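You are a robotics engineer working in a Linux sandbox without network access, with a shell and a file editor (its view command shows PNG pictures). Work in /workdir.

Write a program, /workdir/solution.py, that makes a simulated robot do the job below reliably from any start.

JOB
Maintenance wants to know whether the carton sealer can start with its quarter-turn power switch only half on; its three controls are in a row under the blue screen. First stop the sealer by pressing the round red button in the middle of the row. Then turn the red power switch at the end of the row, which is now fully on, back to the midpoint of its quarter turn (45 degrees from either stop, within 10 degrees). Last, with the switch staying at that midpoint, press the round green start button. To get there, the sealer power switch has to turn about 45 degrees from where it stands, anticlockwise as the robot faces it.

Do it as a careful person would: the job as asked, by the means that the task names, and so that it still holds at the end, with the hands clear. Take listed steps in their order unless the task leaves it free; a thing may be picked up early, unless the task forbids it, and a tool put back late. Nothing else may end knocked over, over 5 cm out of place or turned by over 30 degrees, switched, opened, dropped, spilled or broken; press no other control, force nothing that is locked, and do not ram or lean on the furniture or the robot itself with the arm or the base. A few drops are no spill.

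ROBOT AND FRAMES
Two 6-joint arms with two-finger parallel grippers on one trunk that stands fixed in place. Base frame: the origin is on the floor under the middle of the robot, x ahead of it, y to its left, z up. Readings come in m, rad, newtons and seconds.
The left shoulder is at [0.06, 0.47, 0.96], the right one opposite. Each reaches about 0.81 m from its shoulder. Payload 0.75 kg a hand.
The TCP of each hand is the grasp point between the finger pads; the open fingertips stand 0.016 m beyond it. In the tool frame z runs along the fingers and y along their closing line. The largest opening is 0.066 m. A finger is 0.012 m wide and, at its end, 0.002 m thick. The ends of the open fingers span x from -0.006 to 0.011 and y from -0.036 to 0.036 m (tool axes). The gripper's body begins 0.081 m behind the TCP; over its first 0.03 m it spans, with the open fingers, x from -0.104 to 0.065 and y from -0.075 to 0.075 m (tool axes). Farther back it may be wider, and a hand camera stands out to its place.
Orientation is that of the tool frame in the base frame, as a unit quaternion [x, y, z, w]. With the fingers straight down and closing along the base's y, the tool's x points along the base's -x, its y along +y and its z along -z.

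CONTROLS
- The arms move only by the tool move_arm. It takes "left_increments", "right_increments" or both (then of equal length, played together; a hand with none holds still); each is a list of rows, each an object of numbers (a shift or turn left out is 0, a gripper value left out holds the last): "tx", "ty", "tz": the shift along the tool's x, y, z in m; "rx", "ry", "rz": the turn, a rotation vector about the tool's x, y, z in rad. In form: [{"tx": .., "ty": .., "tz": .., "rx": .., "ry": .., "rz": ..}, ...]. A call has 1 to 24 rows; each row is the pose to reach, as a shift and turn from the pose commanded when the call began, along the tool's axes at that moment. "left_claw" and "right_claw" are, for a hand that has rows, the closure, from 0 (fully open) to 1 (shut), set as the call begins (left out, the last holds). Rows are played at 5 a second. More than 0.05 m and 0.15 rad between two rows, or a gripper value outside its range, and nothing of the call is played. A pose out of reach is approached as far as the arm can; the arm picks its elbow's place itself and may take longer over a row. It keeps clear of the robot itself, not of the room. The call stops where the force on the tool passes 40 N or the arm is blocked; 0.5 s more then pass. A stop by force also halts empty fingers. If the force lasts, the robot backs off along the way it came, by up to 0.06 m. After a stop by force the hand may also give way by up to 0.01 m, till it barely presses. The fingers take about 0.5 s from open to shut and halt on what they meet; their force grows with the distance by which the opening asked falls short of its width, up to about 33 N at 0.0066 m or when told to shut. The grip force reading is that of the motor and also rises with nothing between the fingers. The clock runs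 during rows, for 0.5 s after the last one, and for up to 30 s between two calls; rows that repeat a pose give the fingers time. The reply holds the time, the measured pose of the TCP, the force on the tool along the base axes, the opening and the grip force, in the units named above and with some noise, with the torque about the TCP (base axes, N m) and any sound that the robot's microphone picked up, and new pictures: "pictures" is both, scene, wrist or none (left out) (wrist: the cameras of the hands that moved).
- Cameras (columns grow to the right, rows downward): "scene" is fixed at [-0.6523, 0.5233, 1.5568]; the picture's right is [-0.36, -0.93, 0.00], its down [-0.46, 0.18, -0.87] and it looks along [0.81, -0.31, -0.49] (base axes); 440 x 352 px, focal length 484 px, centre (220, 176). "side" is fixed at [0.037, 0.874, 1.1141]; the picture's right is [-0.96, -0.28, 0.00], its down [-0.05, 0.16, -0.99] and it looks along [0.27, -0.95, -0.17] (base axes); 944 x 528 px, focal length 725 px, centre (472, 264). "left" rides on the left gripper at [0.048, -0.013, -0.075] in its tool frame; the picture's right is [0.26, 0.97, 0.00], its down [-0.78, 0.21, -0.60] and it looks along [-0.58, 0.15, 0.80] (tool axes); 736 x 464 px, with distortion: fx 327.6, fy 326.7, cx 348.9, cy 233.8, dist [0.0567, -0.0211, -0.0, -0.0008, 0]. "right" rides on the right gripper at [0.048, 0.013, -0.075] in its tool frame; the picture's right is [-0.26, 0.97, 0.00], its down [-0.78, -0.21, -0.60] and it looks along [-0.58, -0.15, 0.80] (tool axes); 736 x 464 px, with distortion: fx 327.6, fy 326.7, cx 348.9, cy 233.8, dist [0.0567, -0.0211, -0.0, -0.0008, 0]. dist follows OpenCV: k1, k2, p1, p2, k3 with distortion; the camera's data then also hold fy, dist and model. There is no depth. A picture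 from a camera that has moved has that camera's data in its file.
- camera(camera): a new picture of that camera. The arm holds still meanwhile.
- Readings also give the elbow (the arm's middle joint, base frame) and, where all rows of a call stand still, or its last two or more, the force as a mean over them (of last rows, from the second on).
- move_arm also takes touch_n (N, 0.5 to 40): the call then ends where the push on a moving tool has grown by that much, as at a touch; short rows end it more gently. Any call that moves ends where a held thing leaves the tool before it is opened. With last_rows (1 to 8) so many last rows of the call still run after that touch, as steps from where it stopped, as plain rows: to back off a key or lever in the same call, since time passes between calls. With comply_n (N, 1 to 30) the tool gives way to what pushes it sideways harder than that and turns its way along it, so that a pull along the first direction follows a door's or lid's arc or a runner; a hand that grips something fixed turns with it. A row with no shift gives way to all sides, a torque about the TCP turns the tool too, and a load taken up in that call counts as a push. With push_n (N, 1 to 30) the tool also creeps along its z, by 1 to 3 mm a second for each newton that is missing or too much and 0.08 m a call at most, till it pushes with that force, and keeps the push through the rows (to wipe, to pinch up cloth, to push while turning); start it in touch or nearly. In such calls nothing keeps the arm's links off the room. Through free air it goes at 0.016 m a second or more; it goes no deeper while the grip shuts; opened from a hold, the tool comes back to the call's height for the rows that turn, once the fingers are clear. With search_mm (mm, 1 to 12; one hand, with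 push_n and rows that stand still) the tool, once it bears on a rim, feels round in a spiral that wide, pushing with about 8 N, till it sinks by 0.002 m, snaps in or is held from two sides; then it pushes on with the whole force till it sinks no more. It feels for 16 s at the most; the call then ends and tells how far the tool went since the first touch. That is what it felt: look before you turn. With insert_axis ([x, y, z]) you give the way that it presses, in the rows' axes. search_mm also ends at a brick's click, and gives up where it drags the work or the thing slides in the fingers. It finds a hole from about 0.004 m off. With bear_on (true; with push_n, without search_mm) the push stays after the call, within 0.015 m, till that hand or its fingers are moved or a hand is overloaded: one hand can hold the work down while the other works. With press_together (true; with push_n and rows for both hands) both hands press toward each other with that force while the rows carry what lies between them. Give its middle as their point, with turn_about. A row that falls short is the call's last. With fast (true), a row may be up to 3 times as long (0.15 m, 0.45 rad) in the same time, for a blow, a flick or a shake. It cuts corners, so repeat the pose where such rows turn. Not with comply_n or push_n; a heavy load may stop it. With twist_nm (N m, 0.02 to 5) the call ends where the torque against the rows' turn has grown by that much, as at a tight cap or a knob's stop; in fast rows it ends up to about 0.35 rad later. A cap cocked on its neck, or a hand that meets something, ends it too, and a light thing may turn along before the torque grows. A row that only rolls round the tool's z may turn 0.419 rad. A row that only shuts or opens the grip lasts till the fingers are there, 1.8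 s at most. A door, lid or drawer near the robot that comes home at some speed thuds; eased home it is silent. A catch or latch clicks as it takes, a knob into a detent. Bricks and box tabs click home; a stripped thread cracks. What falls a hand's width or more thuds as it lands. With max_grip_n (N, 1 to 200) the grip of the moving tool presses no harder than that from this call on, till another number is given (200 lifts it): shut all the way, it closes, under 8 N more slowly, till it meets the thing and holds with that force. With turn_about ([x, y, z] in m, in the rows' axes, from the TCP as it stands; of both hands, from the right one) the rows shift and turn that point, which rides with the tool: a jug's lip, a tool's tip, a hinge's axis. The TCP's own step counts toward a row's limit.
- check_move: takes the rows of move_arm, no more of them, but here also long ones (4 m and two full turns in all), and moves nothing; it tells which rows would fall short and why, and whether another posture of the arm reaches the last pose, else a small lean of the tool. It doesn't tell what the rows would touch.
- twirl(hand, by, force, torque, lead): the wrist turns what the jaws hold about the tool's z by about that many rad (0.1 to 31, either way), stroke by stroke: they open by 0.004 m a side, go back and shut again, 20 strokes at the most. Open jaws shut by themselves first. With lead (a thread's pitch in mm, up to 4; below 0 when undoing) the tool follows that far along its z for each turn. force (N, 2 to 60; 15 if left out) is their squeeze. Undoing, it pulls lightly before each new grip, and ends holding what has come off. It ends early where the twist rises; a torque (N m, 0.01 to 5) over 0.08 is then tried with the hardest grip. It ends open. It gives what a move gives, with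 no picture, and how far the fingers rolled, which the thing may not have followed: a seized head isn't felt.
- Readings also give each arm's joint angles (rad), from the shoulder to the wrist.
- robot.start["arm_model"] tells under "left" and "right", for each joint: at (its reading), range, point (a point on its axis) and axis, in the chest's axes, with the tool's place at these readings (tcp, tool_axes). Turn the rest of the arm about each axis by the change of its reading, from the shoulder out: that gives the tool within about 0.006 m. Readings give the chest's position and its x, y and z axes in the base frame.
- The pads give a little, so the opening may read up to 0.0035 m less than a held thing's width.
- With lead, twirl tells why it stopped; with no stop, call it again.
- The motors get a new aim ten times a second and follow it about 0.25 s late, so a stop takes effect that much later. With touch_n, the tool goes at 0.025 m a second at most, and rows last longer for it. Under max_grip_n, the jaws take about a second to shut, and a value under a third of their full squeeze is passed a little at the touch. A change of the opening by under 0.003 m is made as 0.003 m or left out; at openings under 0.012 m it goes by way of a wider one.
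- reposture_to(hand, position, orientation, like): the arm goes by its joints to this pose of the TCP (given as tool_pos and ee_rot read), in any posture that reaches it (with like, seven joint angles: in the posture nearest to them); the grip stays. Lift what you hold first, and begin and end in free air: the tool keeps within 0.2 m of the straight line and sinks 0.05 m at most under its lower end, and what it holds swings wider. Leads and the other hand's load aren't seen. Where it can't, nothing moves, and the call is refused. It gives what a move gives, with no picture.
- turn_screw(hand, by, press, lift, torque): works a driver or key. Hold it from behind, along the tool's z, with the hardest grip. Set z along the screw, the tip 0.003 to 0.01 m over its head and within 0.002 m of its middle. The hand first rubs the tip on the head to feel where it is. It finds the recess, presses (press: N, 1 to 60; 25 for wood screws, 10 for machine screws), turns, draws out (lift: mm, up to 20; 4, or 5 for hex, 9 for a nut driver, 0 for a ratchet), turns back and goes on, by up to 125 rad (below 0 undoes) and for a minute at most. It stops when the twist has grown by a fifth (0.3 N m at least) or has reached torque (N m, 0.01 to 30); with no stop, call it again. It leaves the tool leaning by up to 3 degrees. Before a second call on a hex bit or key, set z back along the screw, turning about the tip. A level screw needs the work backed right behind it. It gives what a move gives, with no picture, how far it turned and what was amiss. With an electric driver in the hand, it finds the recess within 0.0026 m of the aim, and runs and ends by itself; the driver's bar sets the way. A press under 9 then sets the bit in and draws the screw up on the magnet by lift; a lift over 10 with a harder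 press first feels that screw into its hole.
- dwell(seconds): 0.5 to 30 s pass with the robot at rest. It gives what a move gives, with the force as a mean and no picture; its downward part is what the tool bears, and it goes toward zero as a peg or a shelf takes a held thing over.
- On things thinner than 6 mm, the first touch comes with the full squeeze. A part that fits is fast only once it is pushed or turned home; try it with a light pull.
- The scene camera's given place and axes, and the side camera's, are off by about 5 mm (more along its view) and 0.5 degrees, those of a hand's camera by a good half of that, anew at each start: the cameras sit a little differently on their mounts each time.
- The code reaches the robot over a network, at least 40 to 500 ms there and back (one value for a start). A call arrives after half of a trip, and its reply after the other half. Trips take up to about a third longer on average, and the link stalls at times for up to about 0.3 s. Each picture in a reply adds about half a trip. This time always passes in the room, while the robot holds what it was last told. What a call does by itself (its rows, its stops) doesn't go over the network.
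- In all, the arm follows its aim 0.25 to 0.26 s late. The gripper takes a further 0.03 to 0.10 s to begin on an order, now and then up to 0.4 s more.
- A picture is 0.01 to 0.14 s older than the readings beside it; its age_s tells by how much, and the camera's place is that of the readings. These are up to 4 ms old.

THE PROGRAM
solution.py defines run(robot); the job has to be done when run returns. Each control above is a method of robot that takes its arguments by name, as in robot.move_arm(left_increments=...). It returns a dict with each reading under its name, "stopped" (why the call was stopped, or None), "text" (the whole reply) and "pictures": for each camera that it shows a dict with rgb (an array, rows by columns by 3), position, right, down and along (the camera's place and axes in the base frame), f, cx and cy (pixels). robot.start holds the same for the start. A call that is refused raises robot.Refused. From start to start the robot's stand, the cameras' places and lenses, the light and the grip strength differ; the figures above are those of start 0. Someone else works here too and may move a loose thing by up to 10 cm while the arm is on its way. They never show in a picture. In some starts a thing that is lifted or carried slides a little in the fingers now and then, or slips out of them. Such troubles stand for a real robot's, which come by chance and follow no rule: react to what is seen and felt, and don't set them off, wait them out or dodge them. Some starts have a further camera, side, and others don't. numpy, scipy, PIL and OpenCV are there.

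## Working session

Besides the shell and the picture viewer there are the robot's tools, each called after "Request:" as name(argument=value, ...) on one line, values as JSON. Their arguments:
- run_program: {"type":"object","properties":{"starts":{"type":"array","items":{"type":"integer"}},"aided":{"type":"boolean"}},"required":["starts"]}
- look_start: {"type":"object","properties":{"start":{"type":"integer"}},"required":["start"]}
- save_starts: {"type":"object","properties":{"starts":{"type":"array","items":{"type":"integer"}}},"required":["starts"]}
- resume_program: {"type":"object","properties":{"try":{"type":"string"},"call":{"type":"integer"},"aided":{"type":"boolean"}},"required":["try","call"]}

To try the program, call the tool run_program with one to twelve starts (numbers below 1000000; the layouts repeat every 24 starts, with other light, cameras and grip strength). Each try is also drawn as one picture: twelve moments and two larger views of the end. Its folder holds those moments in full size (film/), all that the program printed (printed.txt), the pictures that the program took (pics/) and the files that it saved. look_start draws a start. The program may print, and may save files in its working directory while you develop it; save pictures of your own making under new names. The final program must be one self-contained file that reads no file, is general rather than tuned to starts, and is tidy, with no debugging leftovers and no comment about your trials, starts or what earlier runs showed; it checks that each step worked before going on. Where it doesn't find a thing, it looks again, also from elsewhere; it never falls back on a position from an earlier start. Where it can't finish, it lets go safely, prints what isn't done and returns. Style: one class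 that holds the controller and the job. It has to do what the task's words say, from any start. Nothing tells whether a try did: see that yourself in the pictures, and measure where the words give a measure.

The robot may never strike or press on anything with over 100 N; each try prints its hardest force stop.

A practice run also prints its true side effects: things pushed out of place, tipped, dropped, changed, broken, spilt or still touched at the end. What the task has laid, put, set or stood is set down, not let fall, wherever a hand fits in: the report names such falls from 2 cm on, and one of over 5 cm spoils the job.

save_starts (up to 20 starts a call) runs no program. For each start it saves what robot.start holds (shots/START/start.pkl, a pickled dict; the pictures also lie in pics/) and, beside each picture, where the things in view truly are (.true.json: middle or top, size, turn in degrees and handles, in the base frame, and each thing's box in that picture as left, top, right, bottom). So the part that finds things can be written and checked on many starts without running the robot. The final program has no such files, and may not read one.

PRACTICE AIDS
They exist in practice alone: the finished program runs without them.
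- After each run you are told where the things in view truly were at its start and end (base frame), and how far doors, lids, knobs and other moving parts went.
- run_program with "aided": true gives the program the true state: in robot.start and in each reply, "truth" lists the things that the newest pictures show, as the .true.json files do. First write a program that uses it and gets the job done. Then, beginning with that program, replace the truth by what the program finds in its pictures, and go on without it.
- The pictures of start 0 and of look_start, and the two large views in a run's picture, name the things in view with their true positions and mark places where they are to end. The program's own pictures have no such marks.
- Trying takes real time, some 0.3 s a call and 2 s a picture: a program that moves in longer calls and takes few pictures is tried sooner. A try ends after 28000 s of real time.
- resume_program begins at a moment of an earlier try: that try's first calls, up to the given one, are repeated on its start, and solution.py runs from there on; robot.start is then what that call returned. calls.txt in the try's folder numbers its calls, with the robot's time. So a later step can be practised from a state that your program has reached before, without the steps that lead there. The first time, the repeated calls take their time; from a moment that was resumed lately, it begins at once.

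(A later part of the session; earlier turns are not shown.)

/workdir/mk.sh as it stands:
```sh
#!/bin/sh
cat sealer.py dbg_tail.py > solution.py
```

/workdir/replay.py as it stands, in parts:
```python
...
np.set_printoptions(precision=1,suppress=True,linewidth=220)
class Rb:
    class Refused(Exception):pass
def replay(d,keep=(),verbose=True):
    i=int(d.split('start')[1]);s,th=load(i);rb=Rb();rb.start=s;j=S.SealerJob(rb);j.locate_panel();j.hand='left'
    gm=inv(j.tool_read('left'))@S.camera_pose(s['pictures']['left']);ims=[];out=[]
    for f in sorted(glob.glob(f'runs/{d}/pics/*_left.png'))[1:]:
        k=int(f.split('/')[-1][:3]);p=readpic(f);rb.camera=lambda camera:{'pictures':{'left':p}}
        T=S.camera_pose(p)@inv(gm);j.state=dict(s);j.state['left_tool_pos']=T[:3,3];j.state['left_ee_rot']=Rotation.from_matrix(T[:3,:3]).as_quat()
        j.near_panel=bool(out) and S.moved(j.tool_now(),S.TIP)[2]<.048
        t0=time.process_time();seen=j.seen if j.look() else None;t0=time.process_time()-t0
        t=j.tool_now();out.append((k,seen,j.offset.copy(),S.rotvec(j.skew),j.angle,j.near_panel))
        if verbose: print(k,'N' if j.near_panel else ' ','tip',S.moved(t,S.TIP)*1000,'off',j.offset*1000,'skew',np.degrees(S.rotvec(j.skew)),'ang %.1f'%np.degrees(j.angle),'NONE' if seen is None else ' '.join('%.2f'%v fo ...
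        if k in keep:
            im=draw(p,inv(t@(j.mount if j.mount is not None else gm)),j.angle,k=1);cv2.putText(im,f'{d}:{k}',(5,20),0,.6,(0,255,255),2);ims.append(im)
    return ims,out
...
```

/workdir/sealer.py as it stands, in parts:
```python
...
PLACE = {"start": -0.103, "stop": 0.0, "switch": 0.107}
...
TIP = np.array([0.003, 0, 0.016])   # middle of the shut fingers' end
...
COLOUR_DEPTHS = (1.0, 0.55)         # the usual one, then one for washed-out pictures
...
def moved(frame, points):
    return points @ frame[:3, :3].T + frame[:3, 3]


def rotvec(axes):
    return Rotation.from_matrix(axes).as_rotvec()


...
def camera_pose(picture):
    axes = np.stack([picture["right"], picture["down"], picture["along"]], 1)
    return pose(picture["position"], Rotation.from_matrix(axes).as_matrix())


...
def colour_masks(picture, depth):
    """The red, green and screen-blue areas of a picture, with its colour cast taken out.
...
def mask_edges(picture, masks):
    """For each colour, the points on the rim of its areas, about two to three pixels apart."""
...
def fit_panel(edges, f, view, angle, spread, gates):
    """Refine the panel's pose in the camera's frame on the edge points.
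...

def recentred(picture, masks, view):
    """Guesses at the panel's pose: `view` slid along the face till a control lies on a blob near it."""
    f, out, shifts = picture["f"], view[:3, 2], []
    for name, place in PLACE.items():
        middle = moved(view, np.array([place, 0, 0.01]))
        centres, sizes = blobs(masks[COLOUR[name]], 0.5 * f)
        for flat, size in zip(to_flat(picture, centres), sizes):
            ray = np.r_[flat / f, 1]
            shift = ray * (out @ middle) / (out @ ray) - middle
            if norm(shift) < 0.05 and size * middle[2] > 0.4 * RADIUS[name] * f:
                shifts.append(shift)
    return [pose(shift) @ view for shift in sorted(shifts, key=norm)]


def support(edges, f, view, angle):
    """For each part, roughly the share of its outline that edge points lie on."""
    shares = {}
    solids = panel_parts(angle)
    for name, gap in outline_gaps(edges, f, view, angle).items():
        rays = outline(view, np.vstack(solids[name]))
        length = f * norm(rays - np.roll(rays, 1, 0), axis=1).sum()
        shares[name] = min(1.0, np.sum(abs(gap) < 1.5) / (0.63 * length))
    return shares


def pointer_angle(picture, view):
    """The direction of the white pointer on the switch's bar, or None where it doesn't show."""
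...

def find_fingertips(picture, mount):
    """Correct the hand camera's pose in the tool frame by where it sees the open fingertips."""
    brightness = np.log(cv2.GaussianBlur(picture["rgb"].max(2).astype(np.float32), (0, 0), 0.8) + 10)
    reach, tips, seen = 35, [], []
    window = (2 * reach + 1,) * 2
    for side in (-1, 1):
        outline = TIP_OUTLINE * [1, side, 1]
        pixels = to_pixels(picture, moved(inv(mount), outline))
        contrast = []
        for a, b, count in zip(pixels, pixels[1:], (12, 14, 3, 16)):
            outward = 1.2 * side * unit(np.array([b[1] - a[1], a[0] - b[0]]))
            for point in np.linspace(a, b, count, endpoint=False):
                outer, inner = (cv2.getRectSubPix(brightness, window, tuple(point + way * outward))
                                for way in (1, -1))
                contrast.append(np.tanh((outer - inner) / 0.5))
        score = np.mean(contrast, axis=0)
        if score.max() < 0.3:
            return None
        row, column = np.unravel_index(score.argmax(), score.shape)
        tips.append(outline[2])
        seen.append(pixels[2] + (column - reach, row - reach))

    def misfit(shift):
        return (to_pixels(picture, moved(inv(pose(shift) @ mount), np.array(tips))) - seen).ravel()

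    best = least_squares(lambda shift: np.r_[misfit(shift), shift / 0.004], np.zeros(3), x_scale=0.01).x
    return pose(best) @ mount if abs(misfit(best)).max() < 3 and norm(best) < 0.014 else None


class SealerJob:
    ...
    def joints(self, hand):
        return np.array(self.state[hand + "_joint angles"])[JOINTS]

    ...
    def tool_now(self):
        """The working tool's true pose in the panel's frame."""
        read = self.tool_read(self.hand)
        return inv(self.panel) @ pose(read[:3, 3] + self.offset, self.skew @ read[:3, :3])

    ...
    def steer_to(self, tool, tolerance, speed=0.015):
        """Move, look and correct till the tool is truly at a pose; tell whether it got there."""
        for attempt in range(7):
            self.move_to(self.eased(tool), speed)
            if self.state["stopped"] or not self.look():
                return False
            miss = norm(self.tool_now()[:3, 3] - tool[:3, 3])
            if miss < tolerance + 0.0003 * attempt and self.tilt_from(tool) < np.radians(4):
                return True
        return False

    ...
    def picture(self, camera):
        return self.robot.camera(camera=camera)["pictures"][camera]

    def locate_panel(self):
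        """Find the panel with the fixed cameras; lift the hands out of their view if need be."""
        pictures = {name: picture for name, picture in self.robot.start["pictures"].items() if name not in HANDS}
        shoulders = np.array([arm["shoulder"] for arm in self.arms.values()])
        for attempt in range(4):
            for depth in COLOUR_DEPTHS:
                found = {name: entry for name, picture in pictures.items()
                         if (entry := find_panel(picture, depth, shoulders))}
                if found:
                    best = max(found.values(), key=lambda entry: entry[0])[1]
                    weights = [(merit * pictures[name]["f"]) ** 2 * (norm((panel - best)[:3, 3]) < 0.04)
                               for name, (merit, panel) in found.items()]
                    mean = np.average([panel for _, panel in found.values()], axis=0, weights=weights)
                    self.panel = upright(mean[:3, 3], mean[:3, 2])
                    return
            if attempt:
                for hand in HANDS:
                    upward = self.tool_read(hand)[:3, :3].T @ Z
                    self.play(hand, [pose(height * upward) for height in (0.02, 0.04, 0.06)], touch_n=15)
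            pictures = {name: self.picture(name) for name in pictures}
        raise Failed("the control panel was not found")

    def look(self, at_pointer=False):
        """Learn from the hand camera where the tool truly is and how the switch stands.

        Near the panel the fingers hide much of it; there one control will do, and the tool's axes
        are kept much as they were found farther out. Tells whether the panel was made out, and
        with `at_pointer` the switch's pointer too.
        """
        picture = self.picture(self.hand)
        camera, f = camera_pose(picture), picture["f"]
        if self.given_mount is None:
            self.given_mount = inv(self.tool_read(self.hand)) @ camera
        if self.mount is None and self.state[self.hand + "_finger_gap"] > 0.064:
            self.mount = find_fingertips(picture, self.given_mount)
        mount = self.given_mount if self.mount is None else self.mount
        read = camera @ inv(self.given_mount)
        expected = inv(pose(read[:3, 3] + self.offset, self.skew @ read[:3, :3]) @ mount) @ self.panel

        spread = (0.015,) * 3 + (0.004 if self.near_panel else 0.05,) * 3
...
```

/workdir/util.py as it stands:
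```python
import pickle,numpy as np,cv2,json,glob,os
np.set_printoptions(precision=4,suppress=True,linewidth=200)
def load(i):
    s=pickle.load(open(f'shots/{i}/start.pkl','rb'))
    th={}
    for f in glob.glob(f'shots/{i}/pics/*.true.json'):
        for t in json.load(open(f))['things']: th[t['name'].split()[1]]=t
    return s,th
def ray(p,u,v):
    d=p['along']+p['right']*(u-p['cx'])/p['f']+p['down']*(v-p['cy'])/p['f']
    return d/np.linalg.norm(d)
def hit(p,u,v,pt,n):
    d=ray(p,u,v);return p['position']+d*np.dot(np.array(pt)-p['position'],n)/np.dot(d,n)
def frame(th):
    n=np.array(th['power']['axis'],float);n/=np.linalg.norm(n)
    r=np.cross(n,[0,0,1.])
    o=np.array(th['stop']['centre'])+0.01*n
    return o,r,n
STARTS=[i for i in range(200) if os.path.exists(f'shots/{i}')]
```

View /workdir/z.png

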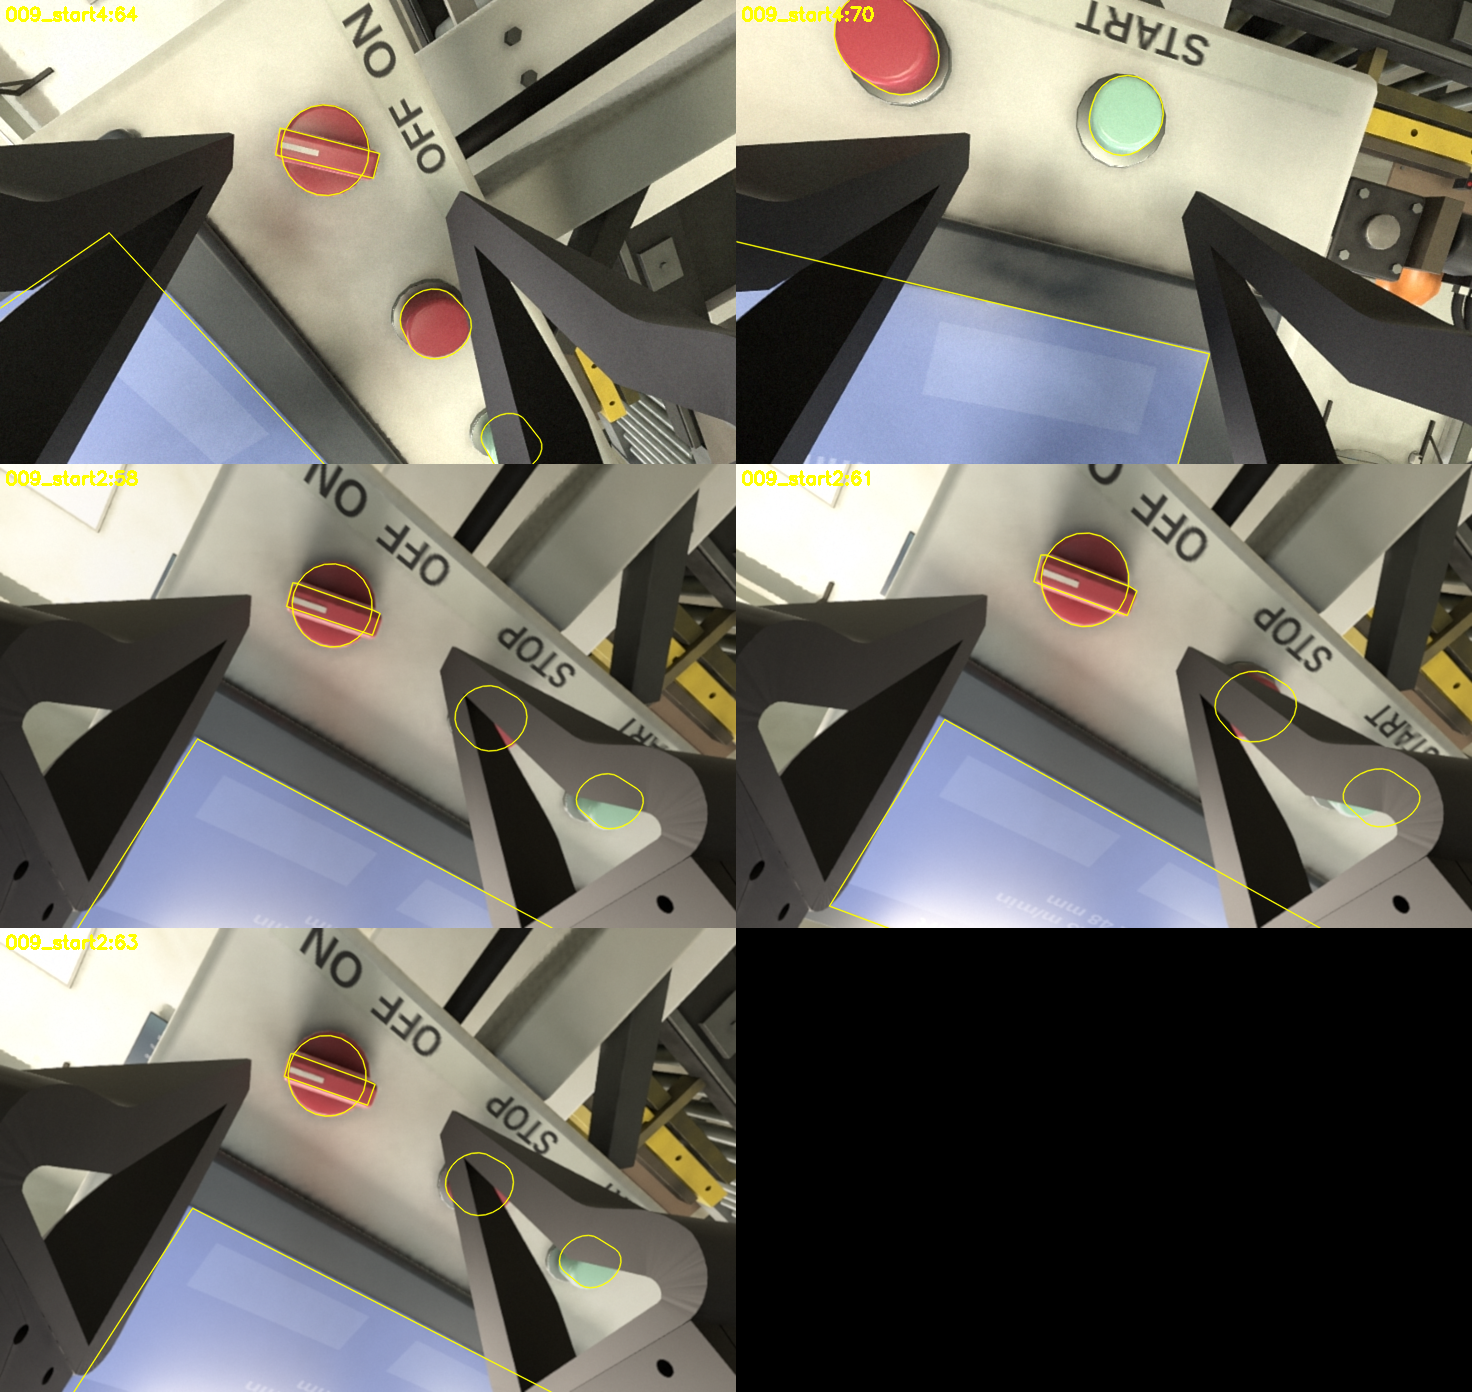

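```bash
cd /workdir && python3 - <<'E'
s=open('sealer.py').read()
old=s[s.index("        for depth in COLOUR_DEPTHS:\n            masks = colour_masks(picture, depth)\n            edges = mask_edges(picture, masks)\n            for guess"):s.index("        return False\n\n    # The job")]
new='''        for depth in COLOUR_DEPTHS:
            view, pointer, seen = track_panel(picture, depth, expected, self.angle, spread)
            controls = sorted(seen[name] for name in PLACE)
            if controls[2] > 0.55 and (self.near_panel or controls[1] > 0.35 or seen["screen"] > 0.15):
                true = self.panel @ inv(mount @ view)
                self.offset, self.skew = true[:3, 3] - read[:3, 3], true[:3, :3] @ read[:3, :3].T
                self.angle = self.angle if pointer is None else pointer
                return pointer is not None or not at_pointer
'''
s=s.replace(old,new)
s=s.replace('''        camera, f = camera_pose(picture), picture["f"]
        if self.given_mount is None:''','''        camera = camera_pose(picture)
        if self.given_mount is None:''')
# move recentred next to the tracker
a=s.index("def recentred(");b=s.index("def support(")
rec=s[a:b];s=s[:a]+s[b:]
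rec=rec.replace("if norm(shift) < 0.05 and","if 0.004 < norm(shift) < 0.05 and")
s=s.replace("def find_fingertips(",rec+'''def track_panel(picture, depth, expected, angle, spread):
    """Fit the panel to a hand camera's picture, from about where it is expected in that camera's frame.

    Gives its pose there, the pointer's angle (None if it doesn't show) and each part's support.
    """
    masks, f = colour_masks(picture, depth), picture["f"]
    edges = mask_edges(picture, masks)
    views = [fit_panel(edges, f, guess, angle, spread, (30, 30, 20, 20, 10, 10, 5, 3))
             for guess in [expected] + recentred(picture, masks, expected)]
    view = max(views, key=lambda view: sum(support(edges, f, view, angle).values()))
    pointer = pointer_angle(picture, view)
    angle = angle if pointer is None else pointer
    view = fit_panel(edges, f, view, angle, spread, (5, 3, 3, 2, 2))
    return view, pointer, support(edges, f, view, angle)


def find_fingertips(''')
open('sealer.py','w').write(s)

r=open('replay.py').read()
r=r.replace("class Rb:","_tp=S.track_panel;LAST={}\ndef tp(*a):\n    v,p,seen=_tp(*a);LAST['seen']=dict(seen,pointer=p is not None);return v,p,seen\nS.track_panel=tp\nclass Rb:").replace("seen=j.seen if","seen=LAST['seen'] if").replace("seen=LAST['seen'] if j.look() else None","ok=j.look();seen=LAST['seen'] if ok else None")
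open('replay.py','w').write(r)
E
cat > dbg_tail.py <<'E'


np.set_printoptions(precision=1, suppress=True, linewidth=220)
_track, LAST = track_panel, {}


def track_panel(*args):
    view, pointer, seen = _track(*args)
    LAST["seen"] = dict(seen, pointer=pointer is not None)
    return view, pointer, seen


class Debug(SealerJob):
    def where(self):
        t = self.tool_now()
        z = t[:3, 2]
        return "tip %s p%.1f y%.1f r%.1f" % (moved(t, TIP) * 1000, np.degrees(np.arcsin(-z[1])),
                                           np.degrees(np.arctan2(-z[0], -z[2])), np.degrees(np.arctan2(-t[1, 1], -t[0, 1])))

    def force(self):
        return "F %s" % (self.panel[:3, :3].T @ self.state[self.hand + "_contact_force"])

    def look(self, at_pointer=False):
        ok = super().look(at_pointer)
        print("   look%s %s t=%.1f" % ("N" if self.near_panel else " ", "ok" if ok else "NONE", self.state["clock"]), self.where(),
              "off", self.offset * 1000, "skew", np.degrees(rotvec(self.skew)), "ang %.1f" % np.degrees(self.angle),
              " ".join("%.2f" % v for v in LAST["seen"].values()), "" if self.mount is not None else "NOMOUNT")
        return ok

    def play(self, hand, steps, **options):
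        super().play(hand, steps, **options)
        s = self.state
        notes = [l for l in s["text"].splitlines() if any(w in l for w in ("heard", "short", "reach"))]
        if hand != self.hand:
            print("  play", hand, s["stopped"], notes)
            return
        print("  play %2d" % len(steps), steps[-1][:3, 3] * 1000, np.degrees(rotvec(steps[-1][:3, :3])), "->", self.where(), self.force(),
              "gap %.1f" % (1000 * s[hand + "_finger_gap"]), "STOPPED " + str(s["stopped"]) if s["stopped"] else "", notes or "")

    def move_to(self, tool, speed=0.015, in_free_air=True):
        print(" move_to", moved(tool, TIP) * 1000, "lead", np.degrees(self.lead[0]), np.degrees(self.lead[1]))
        super().move_to(tool, speed, in_free_air)

    def swing(self, hand, goal):
        print("swing", hand, np.degrees(goal))
        super().swing(hand, goal)
        print("   reached", np.degrees(self.joints(hand) - goal), "t=%.1f" % self.state["clock"])

    def get_ready(self):
        super().get_ready()
        print("panel", self.panel[:3, 3] * 1000, self.panel[:3, 2] * 100, self.hand, self.wrist,
              [(round(np.degrees(np.arcsin(-t[1, 2]))), round(np.degrees(np.arctan2(-t[0, 2], -t[2, 2])))) for t in self.work.values()])


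def run(robot):
    Debug(robot).run()
E
sed -n 608,625p sealer.py; python3 replay.py 008_start0 2>&1 | head -5;  python3 replay.py 009_start4 2>&1 | tail -4; python3 replay.py 009_start2 | sed -n 16,22p; python3 mock.py 0 1 4 2 5; ./mk.sh
```

```text
                            hand=hand, position=tcp[0].tolist(), like=np.insert(q, 2, 0).tolist(),
                            orientation=Rotation.from_matrix(axes[0]).as_quat().tolist())
                        if self.state["stopped"]:
                            raise self.robot.Refused(self.state["stopped"])
            except self.robot.Refused as reason:
                print(f"The {hand} arm takes another way: {reason}")
                continue
            if abs(self.joints(hand) - goal).max() < 0.2:
                return
        raise Failed(f"the {hand} arm can't get into its posture")

    def play(self, hand, steps, **options):
        """Move a hand through poses given in the frame of its commanded pose."""
        rows = [dict(zip(("tx", "ty", "tz", "rx", "ry", "rz"), np.r_[step[:3, 3], rotvec(step[:3, :3])].tolist()))
                for step in steps]
        self.state = self.robot.move_arm(**{hand + "_increments": rows}, **options)
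        self.clicks += "click" in self.state["text"]

008_start0
13   tip [ 5.4 36.8 96.3] off [-8.  -3.7 17.7] skew [ 5.8 -3.1 -3.7] ang 1.3 1.00 1.00 1.00 0.61 1.00 0.27s
15   tip [-5.7 14.5 70.6] off [-7.4 -3.6 18. ] skew [ 6.3 -2.8 -4.1] ang -1.0 0.52 1.00 1.00 0.27 1.00 0.15s
18   tip [ 0.1 14.1 69.7] off [-7.7 -3.3 17.6] skew [ 6.4 -2.7 -4. ] ang -0.1 0.69 1.00 1.00 0.28 1.00 0.14s
20 N tip [ 0.7 -1.6 32.1] off [-7.6 -4.9 17.7] skew [ 6.4 -2.7 -4.1] ang -0.1 0.23 1.00 0.86 0.29 0.00 0.17s
70   tip [-90.3  37.5  63.9] off [11.3 -7.1 -3. ] skew [-2.4  1.7 -3.1] ang 44.2 1.00 1.00 0.00 0.42 0.00 0.18s
72   tip [-93.4  38.3  64.1] off [11.3 -6.4 -3.4] skew [-2.3  1.5 -2.9] ang 44.2 1.00 1.00 0.00 0.44 0.00 0.12s
75   tip [-93.5  38.4  64. ] off [11.3 -6.3 -3.3] skew [-2.4  1.6 -2.9] ang 44.2 1.00 1.00 0.00 0.44 0.00 0.12s
77   tip [-93.5  38.4  64. ] off [11.3 -6.3 -3.3] skew [-2.3  1.5 -2.9] ang 44.2 1.00 1.00 0.00 0.41 0.00 0.12s
56   tip [103.6   6.   61.2] off [-1.6  4.1 -1.2] skew [ 0.4  1.4 -0.8] ang 17.1 0.24 0.00 1.00 0.61 1.00 0.20s
58   tip [99.7  2.6 69.7] off [-4.2  9.2  1.5] skew [ 3.   2.8 -2.3] ang 16.4 0.68 0.03 0.76 0.38 1.00 0.21s
61   tip [98.9 10.7 59.3] off [ 1.1  4.4 -2. ] skew [ 1.1 -0.5 -3.7] ang 15.9 0.08 0.08 0.95 0.43 1.00 0.14s
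63   tip [101.9   0.7  72.8] off [-5.6 10.2  2. ] skew [ 3.5  2.9 -2.7] ang 15.9 0.53 0.16 0.73 0.37 1.00 0.17s
65   tip [108.2  25.   54.1] off [-1.7  3.1 -1.3] skew [ 0.2  1.5 -0.7] ang 17.2 0.00 0.31 1.00 0.46 1.00 0.18s
68   tip [101.1  -2.2  64.9] off [-2.7  5.6  0. ] skew [ 1.3  1.9 -1.2] ang 16.8 0.60 0.03 0.96 0.42 1.00 0.14s
70   tip [102.6   5.5  62.3] off [-2.   4.6 -0.6] skew [ 0.7  1.7 -1. ] ang 16.7 0.35 0.02 1.00 0.52 1.00 0.24s
  0 [1 1 6] left -1 [(20, 10), (20, 0), (20, 0)] [36, 38, 29] start cl [-12, 21] legs 3 15 min -12.0 60.0 behind 40.0 0.4s 4.3s
  1 [1 0 3] left -1 [(20, 20), (20, 0), (25, 0)] [23, 21, 22] start cl [-16, 197] legs 0 15 min -16.0 447.0 behind 69.0 0.4s 3.4s
  4 [1 0 2] left -1 [(20, 20), (20, 0), (25, 0)] [23, 21, 22] start cl [-2, 22] legs 3 16 min -2.0 132.0 behind 90.0 0.4s 4.3s
  2 [1 7 0] left -1 [(20, 0), (20, 0), (20, 0)] [47, 47, 45] start cl [171, 11] legs 1 15 min 12.0 200.0 behind 44.0 0.5s 4.4s
  5 [-3 -3  2] left -1 [(20, 0), (20, 0), (20, 0)] [47, 47, 45] start cl [0, -12] legs 3 17 min -13.0 63.0 behind 82.0 0.4s 4.4s
```

Request:
run_program(starts=[0,2,4,5])

```text
start 0: the program ran to its end; ended at 97 s after 84 calls; force stops 0; side effects: none; picture: runs/010_start0/film.png
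truly, at the start (base frame, m): sealer stop button middle [0.359, 0.265, 0.885], slid to -0.0 (shut 0.0, open 0.004); sealer power switch middle [0.355, 0.158, 0.885], turned to 90.0 degrees (shut 0.0, open 90.0); sealer start button middle [0.359, 0.368, 0.885], slid to -0.0 (shut 0.0, open 0.004)
truly, at the end (base frame, m): sealer stop button middle [0.359, 0.265, 0.885], slid to -0.0 (shut 0.0, open 0.004); sealer power switch middle [0.355, 0.158, 0.885], turned to 44.0 degrees (shut 0.0, open 90.0); sealer start button middle [0.359, 0.368, 0.885], slid to -0.0 (shut 0.0, open 0.004)
truly, parts that move: sealer stop button slides from 0 (shut) to 4 (open) mm: -0 at the start, -0 to 4 on the way, -0 at the end; sealer power switch turns from 0 (shut) to 90 (open) degrees: 90 at the start, 44 to 90 on the way, 44 at the end; sealer start button slides from 0 (shut) to 4 (open) mm: -0 at the start, -0 to 4 on the way, -0 at the end
] p20.9 y9.3 r-0.3 F [ -0.2 -10.8   8.1] gap 0.0  ['heard: click']
  play  2 [-0.6 -0.3  1.4] [-0. -0.  0.] -> tip [-102.2    2.4   16.8] p21.1 y9.3 r-0.4 F [-1.8 -9.4  9.9] gap 0.0  
  play  2 [-0.6 -0.3  1.4] [-0. -0.  0.] -> tip [-102.2    2.4   16.5] p21.1 y9.3 r-0.2 F [ 0.2 -8.6 13.4] gap 0.0  
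  play  2 [-0.6 -0.3  1.4] [-0. -0.  0.] -> tip [-102.2    2.3   16.3] p21.1 y9.3 r-0.2 F [-1.  -6.4 17.7] gap 0.0  
 move_to [-102.2    2.3   21.3] lead [-0.3 -2.  -0.3 -0.9 -0.4 -0.6] [ 0.2  0.4  0.2 -0.  -0.1  1. ]
  play  5 [ 2.   4.3 -9.8] [ 0.5  0.1 -1.3] -> tip [-102.     4.7   21.3] p20.8 y8.7 r1.1 F [  5.6 -11.7  -7.2] gap 0.0  
 move_to [-102.2    2.3   28.3] lead [-0.3 -2.  -0.3 -0.9 -0.4 -0.6] [ 0.2  0.4  0.2 -0.  -0.1  1. ]
  play  5 [11.7  6.  -3.9] [-0.9  0.9  3.6] -> tip [-102.2    0.9   28.7] p21.1 y9.2 r-0.9 F [ 0.2  8.1 -3.8] gap 0.0  
 move_to [-102.2    2.3   36.3] lead [-0.3 -2.  -0.3 -0.9 -0.3 -0.5] [ 0.2 -0.1  0.1  0.3 -0.1  1. ]
  play  5 [-5.8 -1.3 -9.5] [ 0.7 -0.6 -3.9] -> tip [-101.8    4.9   35.6] p20.9 y9.3 r1.4 F [ 6.7 -9.7 -7. ] gap 0.0  
 move_to [-96.9  14.9  68.6] lead [-0.3 -1.3 -0.3 -0.9 -0.4 -0.5] [ 0.2 -0.1  0.2 -0.  -0.1  0.3]
  play  6 [  3.5   2.3 -34.3] [-0.   0.3  2.4] -> tip [-97.1  14.5  68.6] p20.9 y9.2 r-0.2 F [  7.9 -12.4  -6.9] gap 0.0  
  play  3 [0. 0. 0.] [0. 0. 0.] -> tip [-98.3  15.7  69. ] p20.9 y9.4 r-0.6 F [  7.  -10.4  -5.7] gap 65.9  
The start button clicked.
swing left [ 80.4  20.  128.1  94.5 -68.8 -27. ]
   reached [ 0.3  0.   0.7 -0.1 -0.2  0. ] t=93.4
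   look  ok t=93.4 tip [101.1  17.6  65.3] p17.9 y1.3 r-0.1 off [-9.  -0.5 19.9] skew [ 6.3 -1.9 -2.9] ang 46.1 0.60 1.00 1.00 0.60 1.00 
 move_to [106.7  16.2  61.9] lead [-0.4 -1.6 -0.8 -0.9 -0.2 -0.9] [ 0.2 -0.   0.1  0.2  0.3  0.3]
  play  4 [-0.8 -8.7  3.4] [ 0.9 -0.5  1.1] -> tip [109.2  16.5  60.5] p17.9 y1.1 r-0.7 F [-9.4  6.   3.3] gap 65.9  
   look  ok t=95.2 tip [108.9  14.2  59.6] p17.4 y1.4 r-0.8 off [-8.1 -0.3 17.5] skew [ 6.4 -2.3 -2.6] ang 46.1 0.25 1.00 0.97 0.54 1.00 
 move_to [107.   29.4  99.8] lead [-0.2 -1.6 -0.3 -0.6 -0.2 -0.1] [ 0.2 -0.2  0.1  0.2  0.2  0.3]
  play  6 [ -6.6   5.5 -47.1] [ 1.2  2.7 -1.3] -> tip [105.6  26.3  99.2] p20.4 y0.3 r-0.3 F [ 11.9 -10.   -2.9] gap 65.9  
   look  ok t=97.3 tip [104.6  27.2  98.5] p20.5 y-0.0 r-0.2 off [-7.5  0.8 18.4] skew [ 6.3 -2.2 -2.9] ang 45.9 0.78 1.00 1.00 0.64 1.00 
The switch stands 45.7 degrees back from fully on.
Done: sealer stopped, power switch half on, START pressed.

start 2: the program ran to its end; ended at 110 s after 75 calls; force stops 0; side effects: none; picture: runs/010_start2/film.png
truly, at the start (base frame, m): sealer stop button middle [0.477, -0.031, 0.885], slid to -0.0 (shut 0.0, open 0.004); sealer power switch middle [0.398, -0.104, 0.885], turned to 90.0 degrees (shut 0.0, open 90.0); sealer start button middle [0.549, 0.041, 0.885], slid to -0.0 (shut 0.0, open 0.004)
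truly, at the end (base frame, m): sealer stop button middle [0.477, -0.031, 0.885], slid to -0.0 (shut 0.0, open 0.004); sealer power switch middle [0.398, -0.104, 0.885], turned to 44.5 degrees (shut 0.0, open 90.0); sealer start button middle [0.549, 0.041, 0.885], slid to -0.0 (shut 0.0, open 0.004)
truly, parts that move: sealer stop button slides from 0 (shut) to 4 (open) mm: -0 at the start, -0 to 4 on the way, -0 at the end; sealer power switch turns from 0 (shut) to 90 (open) degrees: 90 at the start, 44.5 to 90 on the way, 44.5 at the end; sealer start button slides from 0 (shut) to 4 (open) mm: -0 at the start, -0 to 4 on the way, -0 at the end
5.2 18. ] gap 0.0  
  play  2 [-0.4 -0.   1.4] [-0. -0. -0.] -> tip [-101.7   -0.    18.4] p19.2 y-0.3 r-0.8 F [ 1.2  5.  19.3] gap 0.0  ['heard: click']
  play  2 [-0.4 -0.   1.4] [-0. -0. -0.] -> tip [-101.4   -0.    17. ] p19.2 y-0.3 r-0.8 F [ 1.3  6.4 23.3] gap 0.0  
  play  2 [-0.4 -0.   1.4] [-0. -0. -0.] -> tip [-101.4   -0.1   16.8] p19.3 y-0.4 r-0.7 F [ 2.2  7.8 28.5] gap 0.0  
 move_to [-101.4   -0.1   21.8] lead [-0.1 -2.7 -1.  -0.6 -0.4  0.1] [ 0.1  0.   0.1  0.3 -0.2  0.1]
  play  4 [-19.3   0.  -14.2] [-0.  -1.7  0. ] -> tip [-101.3   -0.6   21.9] p19.4 y-0.7 r-0.8 F [ -1.   -8.9 -18. ] gap 0.0  
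 move_to [-101.4   -0.1   28.8] lead [-0.1 -2.7 -1.  -0.6 -0.4  0.1] [ 0.1  0.   0.1  0.3 -0.2  0.1]
  play  5 [ 1.8  0.4 -6.7] [-0.2 -0.  -0.3] -> tip [-101.9   -1.5   28.7] p19.5 y0.0 r-0.3 F [ -2.8  -8.5 -16.8] gap 0.0  
 move_to [-101.4   -0.1   36.8] lead [-0.1 -2.8 -1.  -0.6 -0.5  0.3] [ 0.1  0.   0.1 -0.6 -0.2  0.3]
  play  5 [ 0.9  0.8 -8.2] [ 0.3 -0.1  0.5] -> tip [-100.3    1.    36.9] p19.4 y-0.6 r-0.7 F [  0.1  -9.  -15.2] gap 0.0  
 move_to [-101.6   11.5   69.8] lead [-0.2 -2.6 -1.  -0.3 -0.7 -0. ] [ 0.1  0.   0.1 -0.3 -0.2  0.3]
  play  6 [ -1.2   1.5 -34.5] [-0.2 -0.1  0. ] -> tip [-101.3   11.5   70.1] p19.4 y-0.6 r-0.7 F [ -1.8  -8.1 -14.5] gap 0.0  
  play  3 [0. 0. 0.] [0. 0. 0.] -> tip [-101.5   12.9   70.6] p19.1 y-0.6 r-0.8 F [ -1.8  -6.8 -14.2] gap 65.9  
The start button clicked.
swing left [ 67.8  32.9 102.1  42.4 -34.4 -30.2]
   reached [-0.1  0.7  0.9  0.1  0.8 -0.2] t=104.3
   look  ok t=104.3 tip [106.    0.9  66.7] p20.3 y0.2 r-0.2 off [-2.7  4.8  0.1] skew [ 0.5  1.6 -0.6] ang 45.5 0.75 0.71 0.90 0.57 1.00 
 move_to [106.9  15.7  62.3] lead [-0.1 -2.5 -1.  -0.3 -0.8 -0.4] [ 0.2  0.   0.1  0.2 -0.2  0.3]
  play  5 [-33.   -1.9  -4.7] [ 0.4 -1.3 -0.3] -> tip [107.3  15.6  61.4] p20.1 y0.4 r-0.3 F [ 0.3 -9.6  1. ] gap 65.9  
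   look  ok t=106.9 tip [107.7  14.6  60.3] p19.2 y0.3 r-0.3 off [-2.3  3.9 -1. ] skew [-0.1  1.1 -0.7] ang 45.6 0.13 0.94 1.00 0.60 1.00 
 move_to [107.   29.4  99.8] lead [-0.1 -2.8 -0.7 -0.3 -0.8 -0.1] [ 0.2  0.   0.1 -0.1  0.1  0.3]
  play  6 [  1.4   3.6 -43.8] [-0.1  0.7 -0.4] -> tip [106.5  34.6  99. ] p19.4 y0.2 r0.2 F [  4.6  -8.  -15.1] gap 65.9  
   look  ok t=109.5 tip [106.4  34.4  99.3] p19.2 y0.2 r0.2 off [-2.4  4.1 -1.2] skew [-0.2  0.9 -0.6] ang 45.8 0.52 1.00 1.00 0.72 1.00 
The switch stands 45.6 degrees back from fully on.
Done: sealer stopped, power switch half on, START pressed.

start 4: the program ran to its end; ended at 89 s after 63 calls; force stops 0; side effects: none; picture: runs/010_start4/film.png
truly, at the start (base frame, m): sealer stop button middle [0.309, 0.315, 0.885], slid to -0.0 (shut 0.0, open 0.004); sealer power switch middle [0.305, 0.208, 0.885], turned to 90.0 degrees (shut 0.0, open 90.0); sealer start button middle [0.309, 0.418, 0.885], slid to -0.0 (shut 0.0, open 0.004)
truly, at the end (base frame, m): sealer stop button middle [0.309, 0.315, 0.885], slid to -0.0 (shut 0.0, open 0.004); sealer power switch middle [0.305, 0.208, 0.885], turned to 46.9 degrees (shut 0.0, open 90.0); sealer start button middle [0.309, 0.418, 0.885], slid to -0.0 (shut 0.0, open 0.004)
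truly, parts that move: sealer stop button slides from 0 (shut) to 4 (open) mm: -0 at the start, -0 to 4 on the way, -0 at the end; sealer power switch turns from 0 (shut) to 90 (open) degrees: 90 at the start, 46.9 to 90 on the way, 46.9 at the end; sealer start button slides from 0 (shut) to 4 (open) mm: -0 at the start, -0 to -0 on the way, -0 at the end
.1 -16. ] -> tip [109.5  -3.7  10.5] p24.6 y-6.8 r16.8 F [ 14.  -10.5  -0.6] gap 39.8  
   lookN ok t=67.2 tip [108.   -4.2  10.8] p24.3 y-6.6 r16.6 off [10.8  0.5 -8.9] skew [-1.5  3.2  1. ] ang 17.1 0.00 0.03 0.95 0.04 1.00 
 move_to [109.1  -3.7  10.8] lead [-0.1 -1.7 -0.6 -0.4 -0.6 -0.3] [ 0.8  0.1 -0.   0.7 -0.1  0.3]
  play  7 [ 0.1 -0.3 -0.1] [  7.2   0.1 -15. ] -> tip [111.1  -3.3  11.3] p21.9 y-13.6 r31.7 F [  7.8 -10.4  -4.3] gap 39.8  
   lookN ok t=70.1 tip [108.9  -4.4  10.6] p21.9 y-13.3 r31.9 off [ 11.5   2.6 -10. ] skew [-1.7  3.2  1.3] ang 32.1 0.00 0.16 0.96 0.01 1.00 
 move_to [109.9  -3.9  10.6] lead [-0.1 -1.7 -0.6 -0.4 -0.6 -0.3] [ 0.8  0.1 -0.   0.7 -0.1  0.3]
  play  7 [6.3 5.  1.9] [ 4.8  0.7 -9.4] -> tip [111.6  -3.6  11.3] p18.3 y-18.2 r44.4 F [3.7 7.5 2.4] gap 39.8  
   lookN ok t=72.8 tip [110.1  -3.7  10.6] p18.1 y-18.1 r44.5 off [ 12.2   4.1 -10.1] skew [-1.9  3.   1.4] ang 44.8 0.00 0.06 0.99 0.00 1.00 
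  play  3 [0. 0. 0.] [0. 0. 0.] -> tip [109.7  -3.3  10.2] p17.9 y-17.9 r45.6 F [0.1 9.  0.7] gap 65.8  
 move_to [109.7  -3.3  15.2] lead [-0.1 -1.7 -0.6 -0.4 -0.6 -0.3] [ 0.8  0.1 -0.   0.7 -0.1  0.3]
  play  5 [ 4.4 -1.8 -7.6] [ 0.1  0.  -0.3] -> tip [110.9  -3.2  17. ] p17.8 y-17.9 r45.8 F [ 4.   3.5 -2.6] gap 65.8  
 move_to [109.7  -3.3  22.2] lead [-0.1 -1.7 -0.6 -0.4 -0.6 -0.3] [ 0.8  0.1 -0.   0.7 -0.1  0.3]
  play  5 [-2.  -7.1 -8. ] [ 0.8 -0.2 -1.2] -> tip [110.7  -2.6  23.6] p17.6 y-17.9 r45.7 F [ 10.4 -13.   -1.8] gap 65.8  
 move_to [109.7  -3.3  30.2] lead [-0.1 -1.9 -0.6 -0.4 -0.2 -0.3] [ 0.3  0.1  0.1  0.2 -0.1  0.3]
  play  5 [ 2.6  0.9 -6.2] [-0.2  0.2  0. ] -> tip [110.5  -3.   30.5] p17.9 y-18.0 r45.8 F [ 10.3 -13.6  -2.4] gap 65.8  
 move_to [99.4  7.4 61.9] lead [-0.1 -1.8 -0.6 -0.4 -0.2 -0.4] [ 0.2  0.1  0.2  0.1 -0.1  0.3]
  play  6 [ -0.7   0.2 -34.7] [-0.2  0.2  0.1] -> tip [100.3   7.8  61.4] p18.0 y-17.9 r45.7 F [ 10.7 -12.1  -1.2] gap 65.8  
   look  ok t=82.5 tip [100.5   8.5  63.3] p20.4 y-18.8 r43.9 off [10.7  4.1 -8.7] skew [-0.   4.9  0.2] ang 43.1 0.00 0.84 1.00 0.35 1.00 
The switch stands 43.0 degrees back from fully on.
swing left [ 94.2  -2.  164.1 116.6 -82.2 -14.9]
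The left arm takes another way: it found no way there; nothing moved
The left arm takes another way: it found no way there; nothing moved
The left arm takes another way: it found no way there; nothing moved
Gave up: the left arm can't get into its posture. Not done: press START; stand clear with the switch at its midpoint.

start 5: the program ran to its end; ended at 110 s after 90 calls; force stops 0; side effects: none; picture: runs/010_start5/film.png
truly, at the start (base frame, m): sealer stop button middle [0.409, 0.065, 0.885], slid to -0.0 (shut 0.0, open 0.004); sealer power switch middle [0.405, -0.042, 0.885], turned to 90.0 degrees (shut 0.0, open 90.0); sealer start button middle [0.409, 0.168, 0.885], slid to -0.0 (shut 0.0, open 0.004)
truly, at the end (base frame, m): sealer stop button middle [0.409, 0.065, 0.885], slid to -0.0 (shut 0.0, open 0.004); sealer power switch middle [0.405, -0.042, 0.885], turned to 45.5 degrees (shut 0.0, open 90.0); sealer start button middle [0.409, 0.168, 0.885], slid to -0.0 (shut 0.0, open 0.004)
truly, parts that move: sealer stop button slides from 0 (shut) to 4 (open) mm: -0 at the start, -0 to 4 on the way, -0 at the end; sealer power switch turns from 0 (shut) to 90 (open) degrees: 90 at the start, 45.5 to 90 on the way, 45.5 at the end; sealer start button slides from 0 (shut) to 4 (open) mm: -0 at the start, -0 to 4 on the way, -0 at the end
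15.6] p22.0 y0.5 r-0.8 F [-16.3   8.3  17.1] gap 0.0  
 move_to [-102.8   -1.5   20.6] lead [-0.1 -1.9 -1.  -0.2 -0.4 -0.3] [ 0.4  0.2  0.1 -0.1 -0.1 -0.1]
  play  5 [ -6.4   0.9 -14.5] [ 0.4 -0.7 -1. ] -> tip [-102.1   -3.    22.3] p22.0 y-0.0 r-0.9 F [ 11.8 -10.6  -6.4] gap 0.0  
 move_to [-102.8   -1.5   27.6] lead [-0.1 -1.9 -1.  -0.2 -0.4 -0.3] [ 0.4  0.2  0.1 -0.1 -0.1 -0.1]
  play  5 [ 2.2 -0.1 -6.7] [0.  0.  0.1] -> tip [-100.8   -1.7   28.5] p22.3 y-0.1 r-0.9 F [ 11.3 -11.4  -6.2] gap 0.0  
 move_to [-102.8   -1.5   35.6] lead [-0.1 -1.8 -1.  -0.2 -1.   0.1] [ 0.3  0.2  0.1  0.  -0.1  0.1]
  play  5 [ 2.2  1.8 -6.9] [-0.5 -0.3 -0.3] -> tip [-103.2   -1.    35.8] p21.6 y0.8 r-0.9 F [10.1 -7.5 -6.4] gap 0.0  
 move_to [-102.5   11.6   68.1] lead [-0.1 -2.  -1.  -0.2 -0.4 -0. ] [ 0.2  0.2  0.2 -0.1 -0.1 -0. ]
  play  6 [ -1.9  -0.4 -34.5] [ 0.3  0.6 -0. ] -> tip [-103.6   10.7   67.2] p21.7 y0.4 r-0.7 F [11.2 -9.6 -5.5] gap 0.0  
  play  3 [0. 0. 0.] [0. 0. 0.] -> tip [-103.9   10.5   67.8] p21.8 y0.5 r-0.8 F [10.9 -9.9 -5. ] gap 65.6  
The start button clicked.
swing left [ 80.4  48.   71.8  99.2 -72.9 -63.1]
   reached [ 0.1 -0.1  1.3  0.3  0.5  0.1] t=103.5
   look  ok t=103.5 tip [108.2   9.2  61.8] p20.0 y-0.8 r-0.4 off [3.4 1.5 0.7] skew [-0.3  3.1  0.5] ang 44.4 0.20 1.00 0.99 0.53 1.00 
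 move_to [107.2  15.7  62.2] lead [-0.2 -2.2 -1.3 -0.2 -0.6 -0.7] [ 0.3  0.2 -0.1  0.5 -0.1 -0. ]
  play  4 [-19.2   4.7  -7.2] [ 0.   0.4 -0.7] -> tip [103.6   8.   62.3] p20.3 y-0.1 r-1.5 F [22.7 -8.8 -4.1] gap 65.6  
   look  ok t=105.4 tip [103.7   8.   62.4] p20.4 y-0.1 r-1.5 off [3.3 1.3 0.7] skew [-0.3  3.1  0.5] ang 44.6 0.32 1.00 1.00 0.51 1.00 
 move_to [107.   15.6  62.3] lead [-0.2 -2.7 -1.3 -0.2 -0.6 -0.6] [ 0.3  0.2 -0.5  0.2 -0.1 -0. ]
  play  4 [-11.4  -4.6  -2.8] [ 0.  -0.2 -0.7] -> tip [107.3  16.9  61.8] p20.4 y0.2 r-1.4 F [-3.4 -6.8  0.1] gap 65.6  
   look  ok t=107.2 tip [106.8  16.9  61.8] p20.5 y-0.1 r-1.4 off [3.3 1.8 0.7] skew [-0.3  3.3  0.2] ang 44.6 0.33 1.00 1.00 0.50 1.00 
 move_to [107.   29.4  99.8] lead [-0.2 -2.8 -0.7 -0.2 -0.3 -0.3] [ 0.3  0.2 -0.5 -0.  -0.1 -0. ]
  play  6 [  2.   -1.6 -43.7] [ 0.3 -0.2 -1.6] -> tip [111.1  31.5 101.8] p20.2 y-0.6 r0.3 F [24.1 -7.1 -4.1] gap 65.6  
   look  ok t=109.4 tip [112.   33.1 100.5] p20.5 y-0.2 r0.2 off [4.7 0.8 2.4] skew [-0.2  3.6  0.6] ang 44.5 0.83 1.00 1.00 0.60 1.00 
The switch stands 44.3 degrees back from fully on.
Done: sealer stopped, power switch half on, START pressed.
```

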